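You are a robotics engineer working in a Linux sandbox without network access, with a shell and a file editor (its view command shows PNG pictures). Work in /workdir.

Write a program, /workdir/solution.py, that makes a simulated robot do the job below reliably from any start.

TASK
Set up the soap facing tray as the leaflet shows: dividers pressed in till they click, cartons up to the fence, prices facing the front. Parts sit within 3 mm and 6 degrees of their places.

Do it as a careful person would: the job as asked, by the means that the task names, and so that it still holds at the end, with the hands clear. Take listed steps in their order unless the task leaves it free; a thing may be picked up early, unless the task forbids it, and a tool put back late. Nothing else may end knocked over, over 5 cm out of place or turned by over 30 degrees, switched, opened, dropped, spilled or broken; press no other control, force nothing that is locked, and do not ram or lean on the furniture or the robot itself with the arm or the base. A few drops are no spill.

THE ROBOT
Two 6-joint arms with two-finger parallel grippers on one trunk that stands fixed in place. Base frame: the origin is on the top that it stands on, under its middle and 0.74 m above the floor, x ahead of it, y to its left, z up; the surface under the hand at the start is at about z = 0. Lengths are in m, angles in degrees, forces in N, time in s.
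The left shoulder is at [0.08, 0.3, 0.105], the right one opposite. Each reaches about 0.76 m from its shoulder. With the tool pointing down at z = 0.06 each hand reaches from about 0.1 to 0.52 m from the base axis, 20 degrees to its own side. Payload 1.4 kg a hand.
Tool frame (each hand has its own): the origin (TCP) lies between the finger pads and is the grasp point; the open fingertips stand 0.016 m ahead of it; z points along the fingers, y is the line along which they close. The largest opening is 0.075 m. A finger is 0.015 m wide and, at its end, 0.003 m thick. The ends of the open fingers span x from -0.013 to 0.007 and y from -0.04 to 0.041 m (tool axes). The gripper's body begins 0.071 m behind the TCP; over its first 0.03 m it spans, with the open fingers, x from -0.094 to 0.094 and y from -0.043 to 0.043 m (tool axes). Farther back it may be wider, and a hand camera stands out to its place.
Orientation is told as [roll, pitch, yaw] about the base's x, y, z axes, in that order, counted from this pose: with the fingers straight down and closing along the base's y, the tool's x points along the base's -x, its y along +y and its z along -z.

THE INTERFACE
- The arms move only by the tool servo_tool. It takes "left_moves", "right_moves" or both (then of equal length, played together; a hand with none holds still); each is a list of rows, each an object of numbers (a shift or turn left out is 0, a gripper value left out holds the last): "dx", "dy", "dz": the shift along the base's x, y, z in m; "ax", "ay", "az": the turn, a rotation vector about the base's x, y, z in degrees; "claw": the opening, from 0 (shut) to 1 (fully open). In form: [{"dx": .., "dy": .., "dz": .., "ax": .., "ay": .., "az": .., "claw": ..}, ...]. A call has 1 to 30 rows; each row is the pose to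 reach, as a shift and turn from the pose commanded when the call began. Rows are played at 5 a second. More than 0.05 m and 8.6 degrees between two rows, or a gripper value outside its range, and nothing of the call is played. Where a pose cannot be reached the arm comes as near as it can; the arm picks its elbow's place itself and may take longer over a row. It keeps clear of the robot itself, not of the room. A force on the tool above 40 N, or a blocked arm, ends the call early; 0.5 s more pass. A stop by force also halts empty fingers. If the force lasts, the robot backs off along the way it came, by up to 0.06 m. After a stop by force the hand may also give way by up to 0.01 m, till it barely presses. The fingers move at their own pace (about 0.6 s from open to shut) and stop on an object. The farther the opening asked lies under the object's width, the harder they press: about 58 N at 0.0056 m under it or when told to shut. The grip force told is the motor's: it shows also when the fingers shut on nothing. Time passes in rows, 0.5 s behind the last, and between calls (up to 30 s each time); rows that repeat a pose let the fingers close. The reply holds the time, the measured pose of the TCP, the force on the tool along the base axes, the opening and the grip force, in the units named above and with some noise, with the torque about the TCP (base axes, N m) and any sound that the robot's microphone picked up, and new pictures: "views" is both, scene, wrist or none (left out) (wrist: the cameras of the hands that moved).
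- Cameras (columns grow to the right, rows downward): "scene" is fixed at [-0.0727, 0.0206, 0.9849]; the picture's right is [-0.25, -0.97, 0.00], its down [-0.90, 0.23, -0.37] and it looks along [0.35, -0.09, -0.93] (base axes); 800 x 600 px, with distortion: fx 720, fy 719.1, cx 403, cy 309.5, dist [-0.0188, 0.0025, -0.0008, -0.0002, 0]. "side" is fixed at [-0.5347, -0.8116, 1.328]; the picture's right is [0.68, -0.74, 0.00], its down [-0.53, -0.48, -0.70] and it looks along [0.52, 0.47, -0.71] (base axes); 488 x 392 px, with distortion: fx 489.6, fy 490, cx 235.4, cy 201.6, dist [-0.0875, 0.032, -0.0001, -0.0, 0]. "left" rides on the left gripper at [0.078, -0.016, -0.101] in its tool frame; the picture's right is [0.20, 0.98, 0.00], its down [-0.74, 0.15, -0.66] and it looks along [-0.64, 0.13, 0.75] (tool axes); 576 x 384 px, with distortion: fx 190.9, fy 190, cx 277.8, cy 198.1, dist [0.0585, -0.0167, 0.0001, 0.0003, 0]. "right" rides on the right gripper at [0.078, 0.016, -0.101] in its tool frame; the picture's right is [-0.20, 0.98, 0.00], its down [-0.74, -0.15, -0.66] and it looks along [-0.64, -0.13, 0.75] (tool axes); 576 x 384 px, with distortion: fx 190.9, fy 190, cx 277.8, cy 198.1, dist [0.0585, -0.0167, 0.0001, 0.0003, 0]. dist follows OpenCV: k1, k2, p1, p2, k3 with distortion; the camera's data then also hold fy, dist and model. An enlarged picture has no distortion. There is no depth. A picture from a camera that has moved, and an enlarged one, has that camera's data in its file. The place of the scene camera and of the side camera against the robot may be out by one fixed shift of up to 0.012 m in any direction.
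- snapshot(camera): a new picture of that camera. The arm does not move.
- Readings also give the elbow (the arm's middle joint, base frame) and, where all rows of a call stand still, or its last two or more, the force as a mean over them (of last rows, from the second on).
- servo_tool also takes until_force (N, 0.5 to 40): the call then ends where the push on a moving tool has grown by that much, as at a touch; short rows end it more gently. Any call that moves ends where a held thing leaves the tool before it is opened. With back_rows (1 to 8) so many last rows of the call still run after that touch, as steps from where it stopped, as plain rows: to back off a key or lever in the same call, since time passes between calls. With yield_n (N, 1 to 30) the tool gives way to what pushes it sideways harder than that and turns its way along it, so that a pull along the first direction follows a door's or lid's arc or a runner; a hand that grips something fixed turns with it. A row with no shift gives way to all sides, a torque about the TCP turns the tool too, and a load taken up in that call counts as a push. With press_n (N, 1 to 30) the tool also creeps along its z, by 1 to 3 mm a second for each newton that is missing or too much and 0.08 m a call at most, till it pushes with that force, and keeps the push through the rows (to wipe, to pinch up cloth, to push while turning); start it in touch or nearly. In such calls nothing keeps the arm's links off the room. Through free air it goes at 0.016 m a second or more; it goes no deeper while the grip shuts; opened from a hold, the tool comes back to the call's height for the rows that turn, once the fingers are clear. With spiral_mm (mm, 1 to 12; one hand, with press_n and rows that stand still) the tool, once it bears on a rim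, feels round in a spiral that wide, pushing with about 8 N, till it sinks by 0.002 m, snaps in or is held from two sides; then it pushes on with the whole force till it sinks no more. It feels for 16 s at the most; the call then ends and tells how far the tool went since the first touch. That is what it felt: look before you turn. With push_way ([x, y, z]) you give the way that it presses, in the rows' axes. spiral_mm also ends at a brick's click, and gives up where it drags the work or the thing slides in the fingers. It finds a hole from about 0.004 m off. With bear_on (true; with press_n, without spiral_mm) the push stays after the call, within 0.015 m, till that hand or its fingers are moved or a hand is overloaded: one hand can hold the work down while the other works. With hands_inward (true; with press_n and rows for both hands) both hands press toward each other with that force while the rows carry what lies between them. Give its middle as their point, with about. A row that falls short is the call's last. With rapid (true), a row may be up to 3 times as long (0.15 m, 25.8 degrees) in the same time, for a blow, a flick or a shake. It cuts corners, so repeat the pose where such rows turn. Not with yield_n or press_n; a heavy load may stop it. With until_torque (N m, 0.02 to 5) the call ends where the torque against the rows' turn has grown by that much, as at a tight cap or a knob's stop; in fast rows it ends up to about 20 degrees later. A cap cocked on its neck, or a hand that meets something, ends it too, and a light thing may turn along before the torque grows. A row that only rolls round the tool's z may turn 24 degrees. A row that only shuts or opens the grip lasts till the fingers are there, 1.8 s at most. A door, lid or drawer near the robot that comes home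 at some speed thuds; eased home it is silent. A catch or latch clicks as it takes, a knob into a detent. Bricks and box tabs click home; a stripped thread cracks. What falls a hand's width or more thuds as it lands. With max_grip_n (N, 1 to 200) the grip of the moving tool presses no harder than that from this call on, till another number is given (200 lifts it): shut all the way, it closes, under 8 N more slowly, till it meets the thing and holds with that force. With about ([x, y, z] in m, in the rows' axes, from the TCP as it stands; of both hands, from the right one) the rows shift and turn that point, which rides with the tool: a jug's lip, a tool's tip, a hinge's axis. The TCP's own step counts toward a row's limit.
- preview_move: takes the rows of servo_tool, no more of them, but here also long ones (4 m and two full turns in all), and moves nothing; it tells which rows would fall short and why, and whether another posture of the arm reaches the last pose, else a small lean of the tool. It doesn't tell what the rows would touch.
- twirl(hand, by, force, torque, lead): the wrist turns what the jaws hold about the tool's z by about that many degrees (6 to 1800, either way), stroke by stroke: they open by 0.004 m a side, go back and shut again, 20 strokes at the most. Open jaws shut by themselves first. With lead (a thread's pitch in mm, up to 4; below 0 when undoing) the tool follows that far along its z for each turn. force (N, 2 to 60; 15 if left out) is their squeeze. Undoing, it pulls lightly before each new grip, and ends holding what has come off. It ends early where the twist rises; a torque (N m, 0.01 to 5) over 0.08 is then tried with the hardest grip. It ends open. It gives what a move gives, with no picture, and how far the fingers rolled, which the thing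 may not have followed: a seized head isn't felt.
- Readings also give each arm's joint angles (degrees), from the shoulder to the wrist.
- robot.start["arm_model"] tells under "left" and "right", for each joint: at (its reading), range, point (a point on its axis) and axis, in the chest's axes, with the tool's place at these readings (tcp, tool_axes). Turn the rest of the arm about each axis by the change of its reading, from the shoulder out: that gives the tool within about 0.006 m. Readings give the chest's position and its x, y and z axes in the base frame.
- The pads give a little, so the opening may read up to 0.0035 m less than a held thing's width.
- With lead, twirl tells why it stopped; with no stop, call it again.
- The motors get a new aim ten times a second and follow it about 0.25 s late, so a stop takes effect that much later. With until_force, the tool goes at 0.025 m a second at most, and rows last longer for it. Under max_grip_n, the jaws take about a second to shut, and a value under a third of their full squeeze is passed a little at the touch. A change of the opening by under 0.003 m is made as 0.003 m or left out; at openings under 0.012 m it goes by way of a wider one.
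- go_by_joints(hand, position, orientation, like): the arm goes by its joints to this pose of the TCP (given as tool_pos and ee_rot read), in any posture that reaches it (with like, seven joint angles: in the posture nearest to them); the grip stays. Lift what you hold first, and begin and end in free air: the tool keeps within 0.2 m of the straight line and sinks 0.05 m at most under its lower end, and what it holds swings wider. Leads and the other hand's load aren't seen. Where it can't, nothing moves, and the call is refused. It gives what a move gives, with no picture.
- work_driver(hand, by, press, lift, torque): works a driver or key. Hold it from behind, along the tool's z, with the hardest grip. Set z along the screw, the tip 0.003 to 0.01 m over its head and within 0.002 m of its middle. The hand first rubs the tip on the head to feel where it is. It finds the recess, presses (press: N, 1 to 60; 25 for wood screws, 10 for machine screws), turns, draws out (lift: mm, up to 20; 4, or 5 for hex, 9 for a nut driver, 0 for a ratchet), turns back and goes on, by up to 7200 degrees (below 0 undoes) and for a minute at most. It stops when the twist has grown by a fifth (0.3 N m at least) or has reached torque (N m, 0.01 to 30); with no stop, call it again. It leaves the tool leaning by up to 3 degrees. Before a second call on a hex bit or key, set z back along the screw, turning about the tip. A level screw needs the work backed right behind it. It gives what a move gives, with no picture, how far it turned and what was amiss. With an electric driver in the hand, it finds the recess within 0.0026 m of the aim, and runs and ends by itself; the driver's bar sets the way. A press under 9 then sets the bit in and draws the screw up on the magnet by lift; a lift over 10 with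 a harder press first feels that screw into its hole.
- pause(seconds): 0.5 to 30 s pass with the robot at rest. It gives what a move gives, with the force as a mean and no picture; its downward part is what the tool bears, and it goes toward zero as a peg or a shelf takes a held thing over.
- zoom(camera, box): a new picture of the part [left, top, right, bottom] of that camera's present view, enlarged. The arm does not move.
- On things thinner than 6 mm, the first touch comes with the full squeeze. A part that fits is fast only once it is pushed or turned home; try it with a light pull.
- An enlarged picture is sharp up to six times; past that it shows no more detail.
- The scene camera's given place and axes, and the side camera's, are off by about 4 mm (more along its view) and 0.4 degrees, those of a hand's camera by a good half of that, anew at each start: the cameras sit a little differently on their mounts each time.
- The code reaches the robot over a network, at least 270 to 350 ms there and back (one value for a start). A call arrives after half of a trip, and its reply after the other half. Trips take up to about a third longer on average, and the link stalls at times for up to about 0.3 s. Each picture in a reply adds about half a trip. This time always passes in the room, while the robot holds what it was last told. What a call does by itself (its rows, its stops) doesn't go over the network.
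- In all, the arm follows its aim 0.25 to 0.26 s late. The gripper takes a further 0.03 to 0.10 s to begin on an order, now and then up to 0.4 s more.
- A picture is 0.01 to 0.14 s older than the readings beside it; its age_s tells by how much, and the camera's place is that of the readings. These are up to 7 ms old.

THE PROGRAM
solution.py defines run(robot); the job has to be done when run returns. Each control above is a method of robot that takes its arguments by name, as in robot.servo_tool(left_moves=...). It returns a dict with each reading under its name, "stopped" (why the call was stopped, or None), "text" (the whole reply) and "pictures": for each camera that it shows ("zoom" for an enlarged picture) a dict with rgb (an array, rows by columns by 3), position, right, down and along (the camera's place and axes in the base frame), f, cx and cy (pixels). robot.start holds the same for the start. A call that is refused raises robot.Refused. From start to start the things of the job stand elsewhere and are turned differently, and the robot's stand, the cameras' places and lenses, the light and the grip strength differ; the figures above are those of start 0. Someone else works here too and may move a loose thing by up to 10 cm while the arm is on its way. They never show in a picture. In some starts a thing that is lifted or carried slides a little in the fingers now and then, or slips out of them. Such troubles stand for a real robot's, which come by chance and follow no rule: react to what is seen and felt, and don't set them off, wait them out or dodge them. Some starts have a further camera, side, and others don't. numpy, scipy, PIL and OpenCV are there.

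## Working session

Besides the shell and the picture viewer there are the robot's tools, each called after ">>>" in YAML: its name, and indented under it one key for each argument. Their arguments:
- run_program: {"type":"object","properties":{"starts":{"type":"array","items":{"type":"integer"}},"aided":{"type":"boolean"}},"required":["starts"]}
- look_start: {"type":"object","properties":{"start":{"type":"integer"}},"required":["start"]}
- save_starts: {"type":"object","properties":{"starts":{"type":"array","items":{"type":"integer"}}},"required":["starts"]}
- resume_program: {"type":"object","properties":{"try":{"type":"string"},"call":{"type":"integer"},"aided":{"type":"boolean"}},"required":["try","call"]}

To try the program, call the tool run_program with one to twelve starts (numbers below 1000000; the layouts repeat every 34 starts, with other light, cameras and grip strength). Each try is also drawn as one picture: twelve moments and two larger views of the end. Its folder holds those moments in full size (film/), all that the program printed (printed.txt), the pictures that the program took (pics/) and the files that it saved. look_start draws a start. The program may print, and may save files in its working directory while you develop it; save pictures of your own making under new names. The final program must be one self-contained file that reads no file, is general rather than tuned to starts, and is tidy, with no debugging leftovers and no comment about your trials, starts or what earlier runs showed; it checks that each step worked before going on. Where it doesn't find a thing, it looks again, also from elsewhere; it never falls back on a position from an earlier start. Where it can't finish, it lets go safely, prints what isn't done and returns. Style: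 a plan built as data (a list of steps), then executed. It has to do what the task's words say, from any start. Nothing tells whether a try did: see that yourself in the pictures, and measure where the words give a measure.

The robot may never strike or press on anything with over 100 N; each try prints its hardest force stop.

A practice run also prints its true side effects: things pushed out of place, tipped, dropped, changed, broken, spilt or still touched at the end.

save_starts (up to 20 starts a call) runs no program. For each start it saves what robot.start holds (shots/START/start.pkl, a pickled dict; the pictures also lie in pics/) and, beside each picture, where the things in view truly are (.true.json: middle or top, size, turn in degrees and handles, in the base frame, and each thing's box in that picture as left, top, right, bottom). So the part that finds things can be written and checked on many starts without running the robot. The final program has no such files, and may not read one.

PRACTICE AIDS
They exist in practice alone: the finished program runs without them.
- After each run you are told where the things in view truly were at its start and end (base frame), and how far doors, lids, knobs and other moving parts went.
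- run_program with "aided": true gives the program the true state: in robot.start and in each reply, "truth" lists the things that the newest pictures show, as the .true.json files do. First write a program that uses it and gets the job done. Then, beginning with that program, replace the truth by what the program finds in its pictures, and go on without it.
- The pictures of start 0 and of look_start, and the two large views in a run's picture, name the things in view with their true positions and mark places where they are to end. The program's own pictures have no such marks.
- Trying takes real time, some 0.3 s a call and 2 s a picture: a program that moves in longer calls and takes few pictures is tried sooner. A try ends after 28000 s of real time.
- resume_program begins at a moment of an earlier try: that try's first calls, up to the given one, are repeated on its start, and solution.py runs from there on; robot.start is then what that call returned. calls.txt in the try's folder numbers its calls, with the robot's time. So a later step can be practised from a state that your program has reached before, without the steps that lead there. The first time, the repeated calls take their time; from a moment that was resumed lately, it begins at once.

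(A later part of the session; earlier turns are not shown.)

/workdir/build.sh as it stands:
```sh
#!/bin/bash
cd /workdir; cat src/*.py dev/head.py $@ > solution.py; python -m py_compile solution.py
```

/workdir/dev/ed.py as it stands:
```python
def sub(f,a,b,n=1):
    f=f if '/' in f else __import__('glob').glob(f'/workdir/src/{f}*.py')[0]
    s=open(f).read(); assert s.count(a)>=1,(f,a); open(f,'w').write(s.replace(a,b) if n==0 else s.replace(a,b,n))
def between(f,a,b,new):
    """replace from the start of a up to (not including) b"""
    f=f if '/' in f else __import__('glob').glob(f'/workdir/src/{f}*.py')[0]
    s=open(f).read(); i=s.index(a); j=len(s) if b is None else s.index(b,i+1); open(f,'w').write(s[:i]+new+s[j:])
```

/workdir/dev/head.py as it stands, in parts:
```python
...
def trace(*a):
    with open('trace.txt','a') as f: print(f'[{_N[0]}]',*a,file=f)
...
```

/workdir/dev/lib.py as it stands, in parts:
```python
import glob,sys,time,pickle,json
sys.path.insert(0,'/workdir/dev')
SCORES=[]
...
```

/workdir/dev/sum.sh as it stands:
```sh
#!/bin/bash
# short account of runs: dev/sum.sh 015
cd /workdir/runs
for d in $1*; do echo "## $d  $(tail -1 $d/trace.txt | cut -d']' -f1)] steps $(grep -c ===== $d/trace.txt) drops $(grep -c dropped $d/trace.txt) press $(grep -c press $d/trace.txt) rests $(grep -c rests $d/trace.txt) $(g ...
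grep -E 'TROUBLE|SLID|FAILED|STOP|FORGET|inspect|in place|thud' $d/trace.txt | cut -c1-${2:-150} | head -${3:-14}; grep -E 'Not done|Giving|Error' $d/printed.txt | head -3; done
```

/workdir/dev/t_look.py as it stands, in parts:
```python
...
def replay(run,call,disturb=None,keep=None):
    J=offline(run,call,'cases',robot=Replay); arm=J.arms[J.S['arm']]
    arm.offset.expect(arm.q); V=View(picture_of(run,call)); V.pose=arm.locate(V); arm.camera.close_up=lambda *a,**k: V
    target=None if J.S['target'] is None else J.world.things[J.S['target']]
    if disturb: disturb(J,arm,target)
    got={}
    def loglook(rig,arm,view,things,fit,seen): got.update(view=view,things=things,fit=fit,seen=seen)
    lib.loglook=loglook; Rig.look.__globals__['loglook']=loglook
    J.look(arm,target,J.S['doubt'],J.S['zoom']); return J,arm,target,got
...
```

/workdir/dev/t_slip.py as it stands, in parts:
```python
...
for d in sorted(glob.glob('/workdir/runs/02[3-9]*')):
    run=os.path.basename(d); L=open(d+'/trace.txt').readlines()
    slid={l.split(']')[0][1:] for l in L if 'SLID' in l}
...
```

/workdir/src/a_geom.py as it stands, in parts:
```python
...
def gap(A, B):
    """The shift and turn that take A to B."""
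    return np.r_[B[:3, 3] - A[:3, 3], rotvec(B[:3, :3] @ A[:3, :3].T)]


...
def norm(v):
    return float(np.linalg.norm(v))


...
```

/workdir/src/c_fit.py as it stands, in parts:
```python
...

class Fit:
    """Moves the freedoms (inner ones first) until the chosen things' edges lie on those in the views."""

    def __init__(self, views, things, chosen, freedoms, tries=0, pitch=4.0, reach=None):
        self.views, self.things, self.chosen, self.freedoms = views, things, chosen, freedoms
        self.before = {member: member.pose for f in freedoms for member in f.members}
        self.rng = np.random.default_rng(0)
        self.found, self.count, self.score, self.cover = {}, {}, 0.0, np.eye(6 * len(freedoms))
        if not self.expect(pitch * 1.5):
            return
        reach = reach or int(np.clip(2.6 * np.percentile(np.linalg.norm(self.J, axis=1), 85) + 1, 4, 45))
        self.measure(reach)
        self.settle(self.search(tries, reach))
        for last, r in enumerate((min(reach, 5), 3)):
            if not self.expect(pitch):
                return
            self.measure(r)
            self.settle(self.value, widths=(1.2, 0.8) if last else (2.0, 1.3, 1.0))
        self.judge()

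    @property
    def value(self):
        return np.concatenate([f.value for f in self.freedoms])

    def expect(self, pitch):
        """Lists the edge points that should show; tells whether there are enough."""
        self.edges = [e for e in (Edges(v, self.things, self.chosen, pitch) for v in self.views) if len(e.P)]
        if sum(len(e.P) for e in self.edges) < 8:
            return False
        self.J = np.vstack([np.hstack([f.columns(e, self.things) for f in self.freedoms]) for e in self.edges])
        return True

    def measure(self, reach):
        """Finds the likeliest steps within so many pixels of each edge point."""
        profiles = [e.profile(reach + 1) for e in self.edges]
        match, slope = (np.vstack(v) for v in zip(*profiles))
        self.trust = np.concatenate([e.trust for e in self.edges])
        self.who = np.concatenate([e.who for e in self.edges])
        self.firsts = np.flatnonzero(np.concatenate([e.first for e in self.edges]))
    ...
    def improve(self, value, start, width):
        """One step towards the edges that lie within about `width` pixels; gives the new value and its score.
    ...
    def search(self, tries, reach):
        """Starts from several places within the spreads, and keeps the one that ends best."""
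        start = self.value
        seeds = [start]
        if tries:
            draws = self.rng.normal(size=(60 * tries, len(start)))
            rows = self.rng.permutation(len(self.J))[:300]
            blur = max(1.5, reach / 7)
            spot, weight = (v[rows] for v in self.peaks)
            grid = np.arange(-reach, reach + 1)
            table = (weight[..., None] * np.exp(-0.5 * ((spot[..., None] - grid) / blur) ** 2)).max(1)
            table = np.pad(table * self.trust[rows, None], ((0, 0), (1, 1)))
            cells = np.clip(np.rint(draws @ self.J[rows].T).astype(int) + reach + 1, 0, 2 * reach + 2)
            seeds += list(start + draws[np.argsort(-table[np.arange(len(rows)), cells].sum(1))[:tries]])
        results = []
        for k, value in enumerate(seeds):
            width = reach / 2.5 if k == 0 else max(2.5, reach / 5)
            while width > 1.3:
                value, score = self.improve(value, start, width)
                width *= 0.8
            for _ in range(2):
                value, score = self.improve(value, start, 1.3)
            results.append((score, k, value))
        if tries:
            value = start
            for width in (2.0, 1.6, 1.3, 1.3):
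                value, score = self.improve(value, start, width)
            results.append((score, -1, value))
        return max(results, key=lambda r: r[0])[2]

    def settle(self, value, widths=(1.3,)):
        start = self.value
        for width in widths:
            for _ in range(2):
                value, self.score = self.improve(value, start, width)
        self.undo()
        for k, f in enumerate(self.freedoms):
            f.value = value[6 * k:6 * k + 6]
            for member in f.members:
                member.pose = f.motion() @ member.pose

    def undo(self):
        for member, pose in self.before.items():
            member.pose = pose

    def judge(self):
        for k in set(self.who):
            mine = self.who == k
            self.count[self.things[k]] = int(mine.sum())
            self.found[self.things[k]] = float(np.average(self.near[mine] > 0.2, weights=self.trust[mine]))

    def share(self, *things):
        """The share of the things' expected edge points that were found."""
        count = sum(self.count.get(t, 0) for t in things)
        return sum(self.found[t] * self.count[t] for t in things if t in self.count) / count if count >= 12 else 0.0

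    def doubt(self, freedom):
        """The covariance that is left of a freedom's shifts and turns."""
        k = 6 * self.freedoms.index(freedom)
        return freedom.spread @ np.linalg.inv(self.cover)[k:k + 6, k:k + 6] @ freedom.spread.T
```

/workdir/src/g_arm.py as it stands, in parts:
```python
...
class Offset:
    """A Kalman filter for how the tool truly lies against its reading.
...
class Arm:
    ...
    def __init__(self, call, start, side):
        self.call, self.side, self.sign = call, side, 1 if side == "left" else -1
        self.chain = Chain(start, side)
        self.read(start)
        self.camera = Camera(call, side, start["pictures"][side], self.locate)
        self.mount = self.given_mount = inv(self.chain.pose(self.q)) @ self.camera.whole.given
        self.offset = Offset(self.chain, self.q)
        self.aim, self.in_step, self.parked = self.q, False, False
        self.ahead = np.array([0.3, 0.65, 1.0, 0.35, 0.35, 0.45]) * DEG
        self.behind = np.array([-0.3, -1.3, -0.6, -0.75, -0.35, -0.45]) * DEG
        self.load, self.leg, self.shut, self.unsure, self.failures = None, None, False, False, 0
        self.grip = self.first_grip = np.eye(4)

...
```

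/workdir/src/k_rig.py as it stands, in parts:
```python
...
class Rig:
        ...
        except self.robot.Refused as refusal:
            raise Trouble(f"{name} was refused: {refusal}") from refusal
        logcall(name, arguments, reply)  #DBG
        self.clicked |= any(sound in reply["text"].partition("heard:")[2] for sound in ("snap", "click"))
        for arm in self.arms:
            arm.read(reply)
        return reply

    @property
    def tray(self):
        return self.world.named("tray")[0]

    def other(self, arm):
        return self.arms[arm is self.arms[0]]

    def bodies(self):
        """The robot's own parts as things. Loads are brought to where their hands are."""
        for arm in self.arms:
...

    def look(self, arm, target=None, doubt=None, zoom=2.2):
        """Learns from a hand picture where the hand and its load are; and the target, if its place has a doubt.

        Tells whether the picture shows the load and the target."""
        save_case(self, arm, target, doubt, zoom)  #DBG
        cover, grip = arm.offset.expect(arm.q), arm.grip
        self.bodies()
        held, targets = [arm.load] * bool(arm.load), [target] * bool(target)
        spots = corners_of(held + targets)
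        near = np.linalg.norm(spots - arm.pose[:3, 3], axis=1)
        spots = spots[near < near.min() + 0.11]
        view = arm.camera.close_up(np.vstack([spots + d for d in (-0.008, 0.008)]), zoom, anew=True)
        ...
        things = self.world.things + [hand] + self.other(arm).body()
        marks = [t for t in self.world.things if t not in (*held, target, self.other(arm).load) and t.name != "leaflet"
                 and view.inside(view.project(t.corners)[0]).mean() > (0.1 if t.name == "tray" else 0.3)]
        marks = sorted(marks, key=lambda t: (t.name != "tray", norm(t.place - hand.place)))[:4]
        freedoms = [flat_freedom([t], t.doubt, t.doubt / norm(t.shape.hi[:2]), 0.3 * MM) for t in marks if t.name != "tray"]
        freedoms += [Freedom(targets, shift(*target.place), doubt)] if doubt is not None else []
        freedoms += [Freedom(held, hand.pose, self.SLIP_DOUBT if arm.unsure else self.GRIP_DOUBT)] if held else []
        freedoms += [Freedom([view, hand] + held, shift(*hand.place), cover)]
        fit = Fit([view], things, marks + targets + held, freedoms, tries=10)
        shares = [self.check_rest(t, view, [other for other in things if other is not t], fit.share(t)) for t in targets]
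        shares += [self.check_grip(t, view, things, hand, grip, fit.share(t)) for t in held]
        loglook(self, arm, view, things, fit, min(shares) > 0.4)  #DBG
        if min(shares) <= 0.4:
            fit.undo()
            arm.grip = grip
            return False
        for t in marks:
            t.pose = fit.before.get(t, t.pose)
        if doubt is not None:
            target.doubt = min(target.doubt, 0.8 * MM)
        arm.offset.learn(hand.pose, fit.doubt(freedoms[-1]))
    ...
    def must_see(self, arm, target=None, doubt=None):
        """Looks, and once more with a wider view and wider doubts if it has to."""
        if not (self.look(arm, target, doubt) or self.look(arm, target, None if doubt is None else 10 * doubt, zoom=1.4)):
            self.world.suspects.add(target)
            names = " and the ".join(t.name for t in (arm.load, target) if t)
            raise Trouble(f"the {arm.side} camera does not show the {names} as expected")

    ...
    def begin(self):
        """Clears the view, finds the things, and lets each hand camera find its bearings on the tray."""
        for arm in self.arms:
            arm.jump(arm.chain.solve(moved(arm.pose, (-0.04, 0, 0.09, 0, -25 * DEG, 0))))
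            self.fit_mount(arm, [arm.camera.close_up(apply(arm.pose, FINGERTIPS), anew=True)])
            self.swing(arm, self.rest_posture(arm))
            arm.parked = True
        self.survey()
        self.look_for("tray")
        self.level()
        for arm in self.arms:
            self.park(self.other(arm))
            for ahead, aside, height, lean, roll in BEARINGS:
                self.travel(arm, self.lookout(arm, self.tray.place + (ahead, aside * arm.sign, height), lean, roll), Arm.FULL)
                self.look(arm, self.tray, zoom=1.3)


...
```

```bash
cd /workdir && export OMP_NUM_THREADS=1 && cat dev/ed.py && python - <<'E'
import sys; sys.path.insert(0,'dev')
from ed import *
sub('c_','''pitch=4.0, reach=None):
        self.views''','''pitch=4.0, reach=None, farthest=45):
        self.views''')
sub('c_','''+ 1, 4, 45))
        self.measure(reach)
        self.settle(self.search(tries, reach))''','''+ 1, 4, farthest))
        self.measure(reach)
        self.settle(self.search(tries * (8 if reach > 45 else 1), reach))''')
sub('k_','''doubt=None, zoom=2.2):
        """Learns from a hand picture where the hand and its load are; and the target, if its place has a doubt.

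        Tells whether the picture shows the load and the target."""''','''doubt=None, zoom=2.2, enough=0.4):
        """Learns from a hand picture where the hand and its load are; and the target, if its place has a doubt.

        Tells whether the picture shows enough of the edges of the load and the target."""''')
sub('k_','freedoms, tries=10)\n        shares','freedoms, tries=10, farthest=110)\n        shares')
sub('k_','min(shares) > 0.4)  #DBG\n        if min(shares) <= 0.4:','min(shares) > enough)  #DBG\n        if min(shares) <= enough:')
sub('k_','self.look(arm, self.tray, zoom=1.3)','self.look(arm, self.tray, zoom=1.3, enough=0.7)')
E
cat > dev/t_first.py <<'E'
"""first looks of each hand, with the offset disturbed: does the fit find the same pose?"""
import sys; sys.argv=['x','y','z']; sys.path.insert(0,'/workdir/dev')
from t_look import *
import time,re
rng=np.random.default_rng(0); bad=n=0
for d in sorted(glob.glob('/workdir/runs/02[4-9]_*')):
    run=d.split('/')[-1]; L=[l for l in open(d+'/trace.txt') if '] look ' in l]
    for s in 'lr':
        call=int([x for x in L if f'look {s} ' in x][0][1:].split(']')[0]); t0=time.time()
        J,arm,target,g=replay(run,call); true=arm.pose; state=arm.offset.state.copy(); out=[f"{g['fit'].share(target):.2f}"]
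        for k in range(4):
            def disturb(J,arm,target): arm.offset.state=state+1.4*rng.normal(size=len(state))*Offset.SPREAD
            J,arm,target,g=replay(run,call,disturb); e=norm(gap(true,arm.pose)[:3])*1000; n+=1; bad+=e>4
            out.append(f"{g['fit'].share(target):.2f}/{e:.1f}"+'!'*int(e>4))
        print(run,s,*out,round((time.time()-t0)/5,1),flush=True)
print(bad,n)
E
python dev/t_first.py
```

```text
def sub(f,a,b,n=1):
    f=f if '/' in f else __import__('glob').glob(f'/workdir/src/{f}*.py')[0]
    s=open(f).read(); assert s.count(a)>=1,(f,a); open(f,'w').write(s.replace(a,b) if n==0 else s.replace(a,b,n))
def between(f,a,b,new):
    """replace from the start of a up to (not including) b"""
    f=f if '/' in f else __import__('glob').glob(f'/workdir/src/{f}*.py')[0]
    s=open(f).read(); i=s.index(a); j=len(s) if b is None else s.index(b,i+1); open(f,'w').write(s[:i]+new+s[j:])
024_start13 l 0.92 0.91/41.9! 0.92/13.6! 0.92/23.9! 0.92/30.4! 0.5
024_start13 r 0.92 0.91/10.9! 0.91/21.2! 0.93/18.3! 0.92/31.9! 0.5
024_start21 l 0.92 0.92/26.0! 0.92/43.9! 0.92/23.3! 0.93/28.8! 0.5
024_start21 r 0.92 0.92/15.0! 0.95/26.6! 0.92/32.8! 0.92/50.6! 0.4
025_start13 l 0.91 0.91/17.0! 0.91/18.3! 0.91/34.1! 0.91/50.1! 0.5
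025_start13 r 0.91 0.91/10.5! 0.95/30.4! 0.91/29.8! 0.91/27.3! 0.4
025_start24 l 0.89 0.89/24.9! 0.90/45.8! 0.89/36.0! 0.89/22.4! 0.5
025_start24 r 0.89 0.90/22.0! 0.89/48.5! 0.91/37.8! 0.89/38.1! 0.5
026_start30 l 0.92 0.92/17.4! 0.92/10.5! 0.92/33.2! 0.92/9.6! 0.5
026_start30 r 0.93 0.93/41.2! 0.93/14.8! 0.93/38.5! 0.93/18.3! 0.4
026_start6 l 0.90 0.90/16.3! 0.90/23.8! 0.91/27.6! 0.90/37.5! 0.5
026_start6 r 0.85 0.86/32.7! 0.85/28.7! 0.85/9.4! 0.85/36.5! 0.5
027_start41 l 0.88 0.89/39.7! 0.85/60.9! 0.92/37.0! 0.88/20.6! 0.4
027_start41 r 0.86 0.86/17.0! 0.87/17.9! 0.86/31.8! 0.86/31.1! 0.6
027_start45 l 0.88 0.88/25.2! 0.88/29.6! 0.88/43.8! 0.57/16.7! 0.5
027_start45 r 0.90 0.90/29.5! 0.90/29.8! 0.91/23.5! 0.90/24.1! 0.4
027_start53 l 0.91 0.92/36.5! 0.92/52.8! 0.91/40.0! 0.92/40.1! 0.6
027_start53 r 0.90 0.90/21.3! 0.90/11.6! 0.90/20.0! 0.90/30.2! 0.5
027_start61 l 0.89 0.00/37.6! 0.90/30.4! 0.89/20.8! 0.89/54.0! 0.4
027_start61 r 0.92 0.92/20.9! 0.92/33.4! 0.92/24.4! 0.92/17.9! 0.5
028_start44 l 0.92 0.92/35.0! 0.92/58.3! 0.92/8.0! 0.92/49.8! 0.5
028_start44 r 0.90 0.90/22.9! 0.90/11.9! 0.90/11.5! 0.90/30.7! 0.5
028_start46 l 0.91 0.91/39.5! 0.91/37.6! 0.91/26.0! 0.91/15.0! 0.6
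028_start46 r 0.90 0.59/10.9! 0.90/30.6! 0.90/21.0! 0.90/48.3! 0.4
028_start48 l 0.89 0.90/40.0! 0.89/37.0! 0.89/19.9! 0.89/38.7! 0.5
028_start48 r 0.91 0.91/56.7! 0.91/22.8! 0.91/34.0! 0.91/60.2! 0.5
028_start49 l 0.91 0.90/24.0! 0.90/21.5! 0.90/29.6! 0.90/22.9! 0.6
028_start49 r 0.91 0.91/54.0! 0.91/22.6! 0.91/40.9! 0.94/46.5! 0.5
028_start50 l 0.87 0.87/15.9! 0.87/13.0! 0.87/47.1! 0.88/34.5! 0.5
028_start50 r 0.91 0.92/35.5! 0.92/42.8! 0.92/40.0! 0.92/42.2! 0.5
028_start51 l 0.92 0.92/23.1! 0.94/62.2! 0.92/14.1! 0.92/33.5! 0.5
028_start51 r 0.90 0.90/35.6! 0.90/21.5! 0.93/31.6! 0.90/28.1! 0.4
028_start52 l 0.91 0.92/18.8! 0.92/17.2! 0.86/75.0! 0.92/34.6! 0.5
028_start52 r 0.92 0.92/26.8! 0.92/23.7! 0.92/26.1! 0.92/26.0! 0.5
028_start54 l 0.86 0.87/15.7! 0.87/24.1! 0.86/12.5! 0.87/46.1! 0.5
028_start54 r 0.88 0.89/32.6! 0.88/50.0! 0.89/19.6! 0.87/31.6! 0.4
144 144
```

```bash
cd /workdir && export OMP_NUM_THREADS=1 && sed -i 's/    if disturb: disturb(J,arm,target)$/    if disturb: disturb(J,arm,target); V.pose=arm.locate(V)/' dev/t_look.py && sed -i 's/def disturb(J,arm,target): arm.offset.state=state+1.4/def disturb(J,arm,target): arm.offset.state=state+1.3/' dev/t_first.py && python dev/t_first.py | grep -E '!|^[0-9]+ [0-9]+$'
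```

```text
025_start13 l 0.91 0.91/0.2 0.91/0.2 0.91/0.1 0.55/34.1! 0.5
025_start24 l 0.89 0.89/0.2 0.57/4.6! 0.89/0.3 0.89/0.2 0.5
027_start61 l 0.89 0.89/0.2 0.89/0.1 0.89/0.1 0.52/34.7! 0.5
028_start44 l 0.92 0.91/0.1 0.56/34.9! 0.91/0.3 0.92/0.5 0.5
028_start46 r 0.90 0.91/0.4 0.91/0.9 0.90/0.4 0.55/14.6! 0.5
028_start48 l 0.89 0.52/34.2! 0.83/0.5 0.89/0.3 0.89/0.2 0.6
028_start48 r 0.91 0.33/52.5! 0.91/0.3 0.91/0.3 0.57/33.3! 0.5
028_start49 r 0.91 0.10/49.4! 0.91/0.1 0.91/0.6 0.91/0.2 0.6
028_start50 r 0.91 0.90/0.2 0.91/0.4 0.91/0.2 0.18/49.4! 0.5
028_start51 l 0.92 0.92/0.4 0.19/46.0! 0.92/0.2 0.91/0.2 0.5
028_start51 r 0.90 0.90/0.2 0.90/0.1 0.56/33.5! 0.90/0.1 0.5
12 144
```

```bash
cd /workdir && export OMP_NUM_THREADS=1 && python - <<'E'
import sys; sys.path.insert(0,'dev')
from ed import *
sub('c_','self.search(tries * (8 if reach > 45 else 1), reach)','self.search(tries * (25 if reach > 45 else 1), reach)')
sub('c_','''            draws = self.rng.normal(size=(60 * tries, len(start)))''','''            draws = self.rng.normal(size=(60 * tries, len(start))) * (1.4 if reach > 45 else 1)''')
E
python dev/t_first.py | grep -E '!|^[0-9]+ [0-9]+$'
```

```text
025_start13 l 0.91 0.91/0.2 0.91/0.2 0.91/0.2 0.61/67.6! 1.4
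025_start24 l 0.89 0.89/0.2 0.57/4.6! 0.89/0.3 0.89/0.2 1.3
027_start41 r 0.86 0.87/0.0 0.87/0.1 0.52/33.2! 0.87/0.1 1.5
027_start61 l 0.89 0.89/0.2 0.89/0.1 0.89/0.1 0.52/34.6! 1.3
028_start44 l 0.92 0.92/0.1 0.56/34.9! 0.91/0.3 0.92/0.5 1.4
028_start46 r 0.90 0.91/0.5 0.91/0.9 0.90/0.4 0.55/14.5! 1.2
028_start48 l 0.89 0.52/34.1! 0.82/0.6 0.89/0.4 0.89/0.2 1.5
028_start48 r 0.91 0.32/52.5! 0.91/0.3 0.92/0.3 0.57/33.4! 1.2
028_start49 r 0.91 0.09/49.4! 0.91/0.1 0.91/0.6 0.91/0.2 1.5
028_start50 r 0.91 0.90/0.2 0.91/0.4 0.91/0.2 0.19/49.4! 1.3
028_start51 l 0.92 0.92/0.4 0.18/46.0! 0.92/0.2 0.91/0.2 1.4
12 144
```

```bash
cd /workdir && export OMP_NUM_THREADS=1 && python - <<'E'
import sys; sys.path.insert(0,'dev')
from ed import *
sub('c_','* (1.4 if reach > 45 else 1)','')
between('c_','class Fit:','    @property\n    def value','''class Fit:
    """Moves the freedoms (inner ones first) until the chosen things' edges lie on those in the views.

    Where the spreads go beyond what one search can reach, it searches again and again from near the best so far."""

    def __init__(self, views, things, chosen, freedoms, tries=0, pitch=4.0, reach=None, hops=0):
        self.views, self.things, self.chosen, self.freedoms = views, things, chosen, freedoms
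        self.before = {member: member.pose for f in freedoms for member in f.members}
        self.rng = np.random.default_rng(0)
        self.found, self.count, self.score, self.cover = {}, {}, 0.0, np.eye(6 * len(freedoms))
        if not self.expect(pitch * 1.5):
            return
        reach = reach or int(np.clip(2.6 * np.percentile(np.linalg.norm(self.J, axis=1), 85) + 1, 4, 45))
        self.measure(reach)
        self.settle(self.search(tries, reach))
        best = self.score, self.value
        for _ in range(hops if reach == 45 else 0):
            self.place(best[1] + self.rng.normal(size=len(best[1])))
            if self.expect(pitch * 1.5):
                self.measure(reach)
                self.settle(self.search(tries, reach))
                best = max(best, (self.score, self.value), key=lambda result: result[0])
            self.place(best[1])
        for last, r in enumerate((min(reach, 5), 3)):
            if not self.expect(pitch):
                return
            self.measure(r)
            self.settle(self.value, widths=(1.2, 0.8) if last else (2.0, 1.3, 1.0))
        self.judge()

''')
sub('c_','''                value, self.score = self.improve(value, start, width)
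        self.undo()
''','''                value, self.score = self.improve(value, start, width)
        self.place(value)

    def place(self, value):
        self.undo()
''')
sub('k_','tries=10, farthest=110)','tries=10, hops=25)')
E
python dev/t_first.py | grep -E '!|^[0-9]+ [0-9]+$'
```

```text
028_start51 l 0.92 0.92/0.5 0.09/46.0! 0.92/0.4 0.92/0.3 2.8
1 144
```

```bash
cd /workdir && export OMP_NUM_THREADS=1 && python - <<'E'
import sys; sys.path.insert(0,'dev')
from ed import *
sub('c_','range(hops if reach == 45 else 0)','range(hops)')
sub('c_','Where the spreads go beyond what one search can reach, it searches again and again from near the best so far.','With hops, it searches that many times more, each time from near the best so far.')
sub('k_','tries=10, hops=25)','tries=10, hops=25 * (np.trace(cover[:3, :3]) > 0.01 ** 2))')
sub('k_','''        if not (self.look(arm, target, doubt) or self.look(arm, target, None if doubt is None else 10 * doubt, zoom=1.4)):
            self.world.suspects.add(target)
''','''        seen = self.look(arm, target, doubt) or self.look(arm, target, None if doubt is None else 10 * doubt, zoom=1.4)
        arm.misses = 0 if seen else arm.misses + 1
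        if not seen:
            self.world.suspects.add(target)
''')
sub('g_','''self.unsure, self.failures = None, None, False, False, 0''','''self.unsure, self.failures, self.misses = None, None, False, False, 0, 0''')
E
grep -n "def begin" -A18 src/k_rig.py; cat src/h_room.py | sed -n 60,147p
```

```text
270:    def begin(self):
271-        """Clears the view, finds the things, and lets each hand camera find its bearings on the tray."""
272-        for arm in self.arms:
273-            arm.jump(arm.chain.solve(moved(arm.pose, (-0.04, 0, 0.09, 0, -25 * DEG, 0))))
274-            self.fit_mount(arm, [arm.camera.close_up(apply(arm.pose, FINGERTIPS), anew=True)])
275-            self.swing(arm, self.rest_posture(arm))
276-            arm.parked = True
277-        self.survey()
278-        self.look_for("tray")
279-        self.level()
280-        for arm in self.arms:
281-            self.park(self.other(arm))
282-            for ahead, aside, height, lean, roll in BEARINGS:
283-                self.travel(arm, self.lookout(arm, self.tray.place + (ahead, aside * arm.sign, height), lean, roll), Arm.FULL)
284-                self.look(arm, self.tray, zoom=1.3, enough=0.7)
285-
286-
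287-# Where a hand goes to search the table (x, y, roll), and to see the tray (its offsets from the tray, lean, roll).
288-LOOKOUTS = [(0.35, 0.4, 0), (0.33, 0.15, 0), (0.33, 0.3, 90), (0.33, 0.3, -90), (0.22, 0.1, -100), (0.24, 0.42, 100)]


def own_room(arm, q, points):
    """For each posture: how much farther the hand's points are from its own shoulder and upper arm than the robot insists on."""
    tool, joints, _ = arm.chain.forward(q)
    points, shoulder = placed(tool, points), joints[..., 1, None, :]
    rooms = []
    for end, least in ((shoulder * (1, 1, 0), 0.048), (joints[..., 2, None, :], 0.037)):
        link = end - shoulder
        along = (((points - shoulder) * link).sum(-1, keepdims=True) / (link ** 2).sum(-1, keepdims=True)).clip(0, 1)
        rooms.append(np.linalg.norm(points - shoulder - along * link, axis=-1).min(-1) - least)
    return np.minimum(*rooms)


FIXTURES = [Thing("fixtures", np.eye(4), Shape([s])) for s in (
    link_solid(0.01 * Z, Z, 0.055), box(770, 900, -900, 900, 0, 600, "unknown"),
    *(link_solid(np.array([0.06, y, 0]), np.array([0.06, y, 0.11]), 0.052) for y in (-0.3, 0.3)))]


class Mover:
    """Finds ways through free air for one hand, with its load, among things."""

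    HIGH, WIDE = 0.105, 0.015
    RANDOM = np.random.default_rng(0)

    def __init__(self, arm, things, opening, load=None, grip=None):
        self.arm, self.things = arm, things + FIXTURES
        self.points, self.need = hand_skin(arm.sign, round(opening / MM))
        self.bulk = self.points[self.points[:, 2] < -0.04]
        if load:
            held = apply(grip, part_skin(load.name))
            self.points, self.need = np.vstack([self.points, held]), np.r_[self.need, np.full(len(held), 2 * MM)]
        self.tall = [t for t in things if t.name in ("leaflet", "hand", "arm")] + FIXTURES[:2]

    def room(self, q):
        """The least room that the hand, its load and the forearm have at each posture."""
        _, joints, _ = self.arm.chain.forward(q)
        forearm = joints[:, 2, None] + np.linspace(0.3, 1, 5)[:, None] * (joints[:, 3] - joints[:, 2])[:, None]
        hand = slack(self.arm.offset.pose(q), self.points, self.need, self.things, self.WIDE)
        return np.min([hand, clearances(forearm, self.tall, 0.08).min(1) - 0.055, own_room(self.arm, q, self.bulk) + 0.006], axis=0)

    def is_clear(self, *postures, spare=1.5 * MM):
        """Whether the way by these postures is free. Near its ends it may be as narrow as they are."""
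        path = [postures[0]]
        for q in postures[1:]:
            path += list(np.linspace(path[-1], q, 3 + int(np.abs(q - path[-1]).max() / (3 * DEG)))[1:])
        path = np.array(path)
        along = np.r_[0, np.cumsum(np.linalg.norm(np.diff(self.arm.chain.pose(path)[:, :3, 3], axis=0), axis=1))]
        ends = self.room(path[[0, -1]]) - spare
        wanted = np.minimum((ends + 0.1 * (np.c_[along, along[-1] - along] - 0.02).clip(0)).min(1), 0.8 * self.WIDE - spare)
        return all((self.room(path[k::4]) >= wanted[k::4]).all() for k in (2, 0, 1, 3) if k < len(path))

    def raised(self, q, spare=1.5 * MM):
        """A posture over this one that is high enough to travel from, and has a free way to it; or None."""
        T = self.arm.offset.pose(q)
        out = unit((T[:3, 3] - self.arm.chain.points[0]) * (1, 1, 0))
        options = sorted((lean / 12 + abs(back) / 0.025, lean, back) for lean in range(0, 61, 6) for back in (0, 0.025, 0.05, 0.1, -0.04))
        poses = np.array([moved(T, np.r_[-back * out, cross(out, Z) * lean * DEG]) for _, lean, back in options])
        poses[:, 2, 3] += np.maximum(self.HIGH - placed(poses, self.points)[..., 2].min(1), 0)
        postures, margin = self.arm.joints(poses)
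        fair = postures[margin > 2 * DEG][:12]
        return next((p for p, room in zip(fair, self.room(fair)) if room > 0.008 and self.is_clear(q, p, spare=spare)), None) if len(fair) else None

    def way_out(self, q):
        """Of the postures near a tight place, the highest and roomiest one that has a way no narrower than the place itself."""
        T = self.arm.offset.pose(q)
        poses = np.array([moved(T, d + (0, 0, 0.03, 0, 0, 0)) for d in self.RANDOM.normal(size=(150, 6)) * np.repeat((0.025, 0.12), 3)])
        postures, margin = self.arm.joints(poses)
        worth = placed(poses, self.points)[..., 2].min(1).clip(max=self.HIGH) + 5 * self.room(postures) - (margin < 2 * DEG)
        least = min(self.room(q[None])[0], 4 * MM) - MM
        for p in postures[np.argsort(-worth)[:(worth > -0.5).sum() // 2]]:
            if self.room(np.linspace(q, p, 12)).min() > least:
                return p
        raise Trouble(f"the {self.arm.side} hand finds no way up")

    def way(self, start, end):
        """Postures that lead from one high posture to another."""
        spread = np.array([0.15, 0.3, 0.25, 0.3, 0.25, 0.4]) * np.linspace(0.3, 1.6, 90)[:, None]
        for spare in (1.5 * MM, 5 * MM):
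            if self.is_clear(start, end, spare=spare):
                return [end]
            for shares in ((0.5,), (0.15, 0.85)):
                vias = start + np.multiply.outer(shares, end - start)[None] + (spread * (self.RANDOM.normal(size=(90, 6)) - (0, 0.7, 0, 0, 0, 0)))[:, None]
                vias = np.clip(vias, self.arm.chain.least + 0.05, self.arm.chain.most - 0.05)
                for via in vias[self.room(vias.reshape(-1, 6)).reshape(90, -1).min(1) >= self.WIDE - spare]:
                    if self.is_clear(start, *via, end, spare=spare):
                        return [*via, end]
        raise Trouble(f"the {self.arm.side} arm finds no free way")
```

```bash
cd /workdir && export OMP_NUM_THREADS=1 && python - <<'E'
import sys; sys.path.insert(0,'dev')
from ed import *
sub('k_','''        """Looks, and once more with a wider view and wider doubts if it has to."""''','''        """Looks, and once more with a wider view and wider doubts if it has to. A hand that keeps failing may have lost its bearings."""''')
sub('k_','''        if not seen:
            self.world.suspects.add(target)
''','''        if arm.misses >= 2:
            arm.offset.cover = np.diag(Offset.SPREAD ** 2)
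        if not seen:
            self.world.suspects.add(target)
''')
E
./build.sh; bash dev/sum.sh 028 170 12 | grep -v -A0 'xx' | awk '/^## /{p=($2!~/46|50/)} p'
```

```text
## 028_start44  [875] steps 22 drops 27 press 4 rests 0 1238s
[212] route 0.8 sled [ 0.361 -0.095  0.037] [('right', [[-0.0, -1.0, -0.0], [-0.17, 0.0, -0.98], [0.0, 0.05, 0.02]])] last in place 
[233] look l FAILED sle:0.98/160 fen:0.92/32 sle:0.05/179 hand [-1.1 -0.2 -0.2  0.1  0.1 -0. ] part [ 1.5 -0.   0.2  0.  -0.  -1.2]  true [-169.2   52.5   27. ] tilt 0 es
[234] look l FAILED sle:0.95/168 fen:0.97/73 sle:0.06/142 hand [-0.2 -0.1 -0.2  0.1  0.   0. ] part [-4.   2.5 -0.3  0.2  0.  -3.3]  true [-169.2   52.5   27. ] tilt 0 es
[234] TROUBLE the left camera does not show the sled as expected
[239]    inspect sled 0.01 0.42 [-0.5  3.1  9.8] 
[239]    inspect sled 0.92 0.2 [-17.6 -23.8 -19.8]  true [-169.2   52.5   27. ] tilt 0 est-true [ 0.7 -0.2  0. ]
[497] TROUBLE the green ticket sticks in its guides
[689] route 0.6 yellow carton [ 0.355 -0.095  0.05 ] [('right', [[0.0, 1.0, 0.0], [0.17, 0.0, -0.98], [-0.0, 0.0, 0.03]])] last in place 
[728] route 0.6 yellow carton [ 0.355 -0.097  0.05 ] [('right', [[0.0, 1.0, 0.0], [0.17, 0.0, -0.98], [-0.0, 0.0, 0.03]])] last in place 
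## 028_start48  [1008] steps 25 drops 26 press 8 rests 0 1456s
[279]    inspect sled 0.38 0.42 [-0.2  0.2  4.7]  true [ 70.  -22.1  37. ] tilt 0 est-true [-0.1  0.1 -0. ]
[279] FORGET sled
[354]    inspect sled 0.41 0.42 [-0.3  0.2  4.4]  true [ 70.  -22.1  37. ] tilt 0 est-true [-0.2  0.1 -0. ]
[354] FORGET sled
[355] route 0.9 sled [0.372 0.014 0.037] [('left', [[0.0, 1.0, 0.0], [0.34, 0.0, -0.94], [-0.0, 0.05, 0.02]])] last in place 
[375]    inspect sled 0.5 0.42 [ 2.5 -0.5  8.6]  true [ -0.2 -18.   37. ] tilt 0 est-true [ 0.6 -0.   0. ]
[375] FORGET sled
[375]    inspect sled 0.41 0.42 [-0.2  0.2  4.4]  true [ 70.  -22.1  37. ] tilt 0 est-true [-0.2  0.1 -0. ]
[375] FORGET sled
[417]    inspect sled 0.51 0.42 [ 2.5 -0.6  7.1]  true [ -0.3 -18.   37. ] tilt 0 est-true [ 0.7 -0.   0. ]
[417] FORGET sled
[417]    inspect sled 0.4 0.42 [-0.2  0.1  3.1]  true [ 70.  -22.1  37. ] tilt 0 est-true [-0.1  0.2 -0. ]
## 028_start49  [1012] steps 26 drops 36 press 6 rests 0 1485s
[184] SLID
[184] TROUBLE the left hand has no free way down
[189] SLID
[191] SLID
[368] SLID
[624] route 0.7 green carton [0.353 0.008 0.05 ] [('right', [[0.0, 1.0, 0.0], [0.34, 0.0, -0.94], [-0.0, 0.0, 0.03]])] last in place 
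[653] route 0.7 green carton [0.353 0.007 0.05 ] [('right', [[0.0, 1.0, 0.0], [0.34, 0.0, -0.94], [-0.0, 0.0, 0.03]])] last in place 
[701] route 0.7 green carton [0.352 0.006 0.05 ] [('right', [[0.0, 1.0, 0.0], [0.34, 0.0, -0.94], [-0.0, 0.0, 0.03]])] last in place 
[726] route 0.7 green carton [0.353 0.006 0.05 ] [('right', [[0.0, 1.0, 0.0], [0.34, 0.0, -0.94], [-0.0, 0.0, 0.03]])] last in place 
[780] route 0.7 green carton [0.353 0.006 0.05 ] [('right', [[1.0, 0.0, 0.0], [0.0, -0.34, -0.94], [0.0, 0.0, 0.03]])] last in place 
[853] route 0.6 yellow carton [ 0.352 -0.062  0.05 ] [('right', [[0.0, 1.0, 0.0], [0.17, 0.0, -0.98], [-0.0, 0.0, 0.03]])] last in place 
[879] route 0.6 yellow carton [ 0.352 -0.064  0.05 ] [('right', [[1.0, 0.0, 0.0], [0.0, -0.17, -0.98], [0.0, 0.0, 0.03]])] last in place 
## 028_start51  [1071] steps 27 drops 36 press 3 rests 0 1667s
[202] STOPPED stopped in row 13 (left hand): the held thing left the tool; the commanded pose is now the measured one
[202] TROUBLE the left arm was stopped: stopped in row 13 (left hand): the held thing left the tool; the commanded pose is now the measured one
[255] TROUBLE the sled lies another way than it seemed to
[260]    inspect sled 0.47 0.42 [6.6 7.4 7. ] 
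[260] FORGET sled
[264] look l FAILED tra:0.80/535 div:0.83/35 div:0.99/63 fen:1.00/193 sle:0.21/327 hand [ 0.1 -0.6  0.4 -0.1 -0.1  0. ] part [ 1.9 -0.9  1.5 -2.2 -1.9 -0.5] 
[267] TROUBLE the sled does not lie as it seemed to
[299] TROUBLE the right fingers did not close on the sled
[329] TROUBLE something is in the way of the sled
[338] SLID
[436] SLID
[587] TROUBLE the green ticket sticks in its guides
## 028_start52  [734] steps 19 drops 22 press 4 rests 0 1081s
[182] look l FAILED sle:0.98/257 sle:0.74/74 sle:0.08/161 hand [-0.4 -0.3  1.3 -0.1 -0.1  0. ] part [-1.1 -0.5 -0.   0.   0.  -1.8] 
[183] look l FAILED sle:0.98/196 sle:0.91/107 sle:0.08/115 hand [-1.1 -0.4  2.  -0.1 -0.  -0. ] part [-1.   0.5 -0.  -0.   0.  -1.8] 
[183] TROUBLE the left camera does not show the sled as expected
[186]    inspect sled 0.0 0.42 [  0.    1.1 -50.2] 
[186]    inspect sled 0.35 0.29 [ 18.5 -25.  -53. ] 
[186] FORGET sled
[422] SLID
[425] SLID
## 028_start54  [918] steps 22 drops 30 press 9 rests 0 1328s
[37] TROUBLE the right hand has no free way down
[182] look l FAILED tra:0.80/256 div:0.74/118 div:0.94/82 fen:0.93/56 sle:0.01/339 hand [ 0.2  0.8  0.1  0.  -0.1  0.1] part [-0.3 -0.6  0.1  0.  -0.  -0.9]  true [-177.8
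[183] look l FAILED tra:0.87/284 div:0.62/136 div:0.87/73 fen:0.92/43 sle:0.02/286 hand [ 0.4 -0.  -0.1 -0.  -0.1  0. ] part [-0.8 -1.5  0.1  0.  -0.  -1.5]  true [-177.8
[183] TROUBLE the left camera does not show the sled as expected
[189]    inspect sled 0.0 0.42 [ 0.1 -0.4 -5. ]  true [-177.8   60.8   27. ] tilt 0 est-true [-27.3   9.4  -0. ]
[189]    inspect sled 0.94 0.2 [-10.7 -27.2 -60.2]  true [-177.8   60.8   27. ] tilt 0 est-true [ 0.1  0.2 -0. ]
[508] SLID
[511] SLID
[734] route 0.6 pink carton [0.375 0.022 0.05 ] [('left', [[1.0, 0.0, 0.0], [0.0, -0.17, -0.98], [0.0, 0.0, 0.03]])] last in place 
[802] route 0.6 green carton [ 0.37  -0.052  0.05 ] [('right', [[-1.0, -0.0, -0.0], [0.0, 0.17, -0.98], [0.0, -0.0, 0.03]])] last in place 
[844] route 0.6 green carton [ 0.371 -0.052  0.05 ] [('right', [[-1.0, -0.0, -0.0], [0.0, 0.17, -0.98], [0.0, -0.0, 0.03]])] last in place 
```

```bash
cd /workdir && export OMP_NUM_THREADS=1 && cat dev/t_bias.py; python dev/t_bias.py 028
```

```text
import sys,re,glob,numpy as np,collections
np.set_printoptions(precision=1,suppress=True,linewidth=200)
for d in [d for a in sys.argv[1:] for d in sorted(glob.glob(f'/workdir/runs/{a}*'))]:
    S=collections.defaultdict(list); last={}
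    for l in open(d+'/trace.txt'):
        m=re.search(r'seated (.*?) ([\d.]+) [\d.]+ \[.*true \[(.*?)\] tilt \d+ est-true \[(.*?)\]',l)
        if m:
            t=np.array(m[3].split(),float); e=np.array(m[4].split(),float)
            if abs(t[1])<60 and np.abs(e).max()<5:
                k=(m[1].split()[-1],int(round(t[0]/70)),int(t[1]>-10)); S[k].append(e[:2]); last[k]=t
    print(d[14:])
    for kind in('sled','fence','ticket','carton'):
        print('  ',kind.ljust(6),' '.join(f'{np.mean(v,0)}±{np.std(v,0).max():.1f}' for k,v in sorted(S.items()) if k[0]==kind))
    nom={'sled':-21,'fence':-49.4,'ticket':-49.4}
    print('   true off:',' '.join(f"{k[0][0]}{np.hypot(t[0]-70*k[1],t[1]-nom.get(k[0],3.2 if k[2] else -27.8)):.1f}" for k,t in sorted(last.items())))
028_start44
   sled   [0.7 0. ]±0.1 [0.6 0.6]±0.1 [0.3 0.8]±0.1
   fence  [0.3 1.1]±0.3
   ticket [0.5 0.3]±0.2 [0.9 0.5]±0.1 [0.8 0.5]±0.2
   carton [0.3 0.4]±0.2 [0.5 1. ]±0.0 [0.7 0.9]±0.2 [0.5 0.9]±0.0 [0.4 0.9]±0.1 [0.9 1.4]±0.0
   true off: c1.4 c1.4 c1.2 c1.0 c1.0 c1.0 f1.0 s0.9 s1.3 s2.0 t0.8 t0.6 t0.9
028_start46
   sled   [-0.  -0.4]±0.0 [-0.  -0.7]±0.0 [0.4 0.1]±0.1
   fence  [0.5 0.2]±0.1
   ticket 
   carton 
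   true off: f0.4 s0.4 s0.4 s0.6
028_start48
   sled   [-0.1  0.6]±0.0 [-0.   0.4]±0.5 [-0.1  0.1]±0.1
   fence  [-0.1  0.4]±0.7
   ticket [ 0.3 -0.3]±0.3 [-0.3 -0.2]±0.2 [0.1 0.3]±0.1
   carton [-0.1  0.4]±0.1 [0.5 1.1]±0.0 [-0.2  0.2]±0.1 [0.5 0.7]±0.0 [-0.   0.1]±0.1 [0.1 0.4]±0.0
   true off: c0.9 c1.6 c0.9 c1.2 c0.4 c0.3 f0.4 s1.0 s0.1 s1.1 t2.0 t0.6 t1.1
028_start49
   sled   [ 0.1 -0. ]±0.1 [0.3 0.3]±0.0 [0.4 0.6]±0.1
   fence  [0.5 0.1]±0.4
   ticket [ 0.4 -0.7]±0.2 [ 0.2 -0.3]±0.2 [0.7 0.2]±0.3
   carton [0.  0.1]±0.0 [ 0.6 -0.5]±0.0 [0.8 0. ]±0.3 [0.6 0.2]±0.1 [1.  0.1]±0.4 [0.2 1.1]±0.0
   true off: c1.2 c1.2 c0.7 c1.0 c1.7 c1.6 f0.7 s0.4 s0.8 s0.6 t0.4 t1.5 t1.1
028_start50
   sled   [0.2 0.2]±0.1 [0.2 0.1]±0.1 [-0.6  0.1]±0.1
   fence  [0.4 0.8]±0.4
   ticket 
   carton 
   true off: d35.0 f0.6 s0.9 s0.7 s0.6
028_start51
   sled   [0.4 0.1]±0.1 [-0.5  0.3]±0.1 [-0.1  0.4]±0.3
   fence  [0.3 0.1]±0.4
   ticket [-0.   0.6]±0.3 [-0.  -0.3]±0.2 [ 0.6 -0.4]±0.2
   carton [0.6 0.7]±0.3 [0.4 0.8]±0.1 [0.6 0.3]±0.2 [0.8 0.7]±0.0 [0.8 0.1]±0.1 [0.8 0.1]±0.0
   true off: c0.7 c0.8 c2.0 c1.7 c1.6 c1.1 f0.8 s1.6 s1.0 s0.6 t1.3 t0.6 t0.4
028_start52
   sled   [-0.1  0.2]±0.1 [-0.4  0.7]±0.1 [-0.4  1. ]±0.1
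   fence  [-0.1  1. ]±0.3
   ticket [0.4 0.7]±0.2 [0.1 0. ]±0.2 [-0.4  0.6]±0.1
   carton [0.3 0.7]±0.1 [-0.6  1.1]±0.0 [-0.5  0.3]±0.0 [0.  0.8]±0.0 [0.5 1.2]±0.1 [0.2 1.4]±0.0
   true off: c0.8 c1.3 c1.2 c1.0 c1.6 c1.2 f0.7 s0.6 s1.0 s1.0 t1.8 t0.7 t1.2
028_start54
   sled   [0.5 0.2]±0.1 [-0.3  0.4]±0.1 [0.7 0. ]±0.1
   fence  [-0.8  0.3]±0.5
   ticket [-0.1  0.3]±0.1 [-0.2  0.2]±0.1 [0.1 0.3]±0.1
   carton [0.2 0. ]±0.1 [-0.1  0.6]±0.2 [-0.   0.6]±0.1 [0.5 0.4]±0.3 [-0.4  0.6]±0.1 [0.6 0.5]±0.0
   true off: c0.6 c0.7 c1.4 c1.2 c1.2 c1.6 f1.0 s0.1 s1.0 s1.2 t1.4 t1.1 t0.6
```

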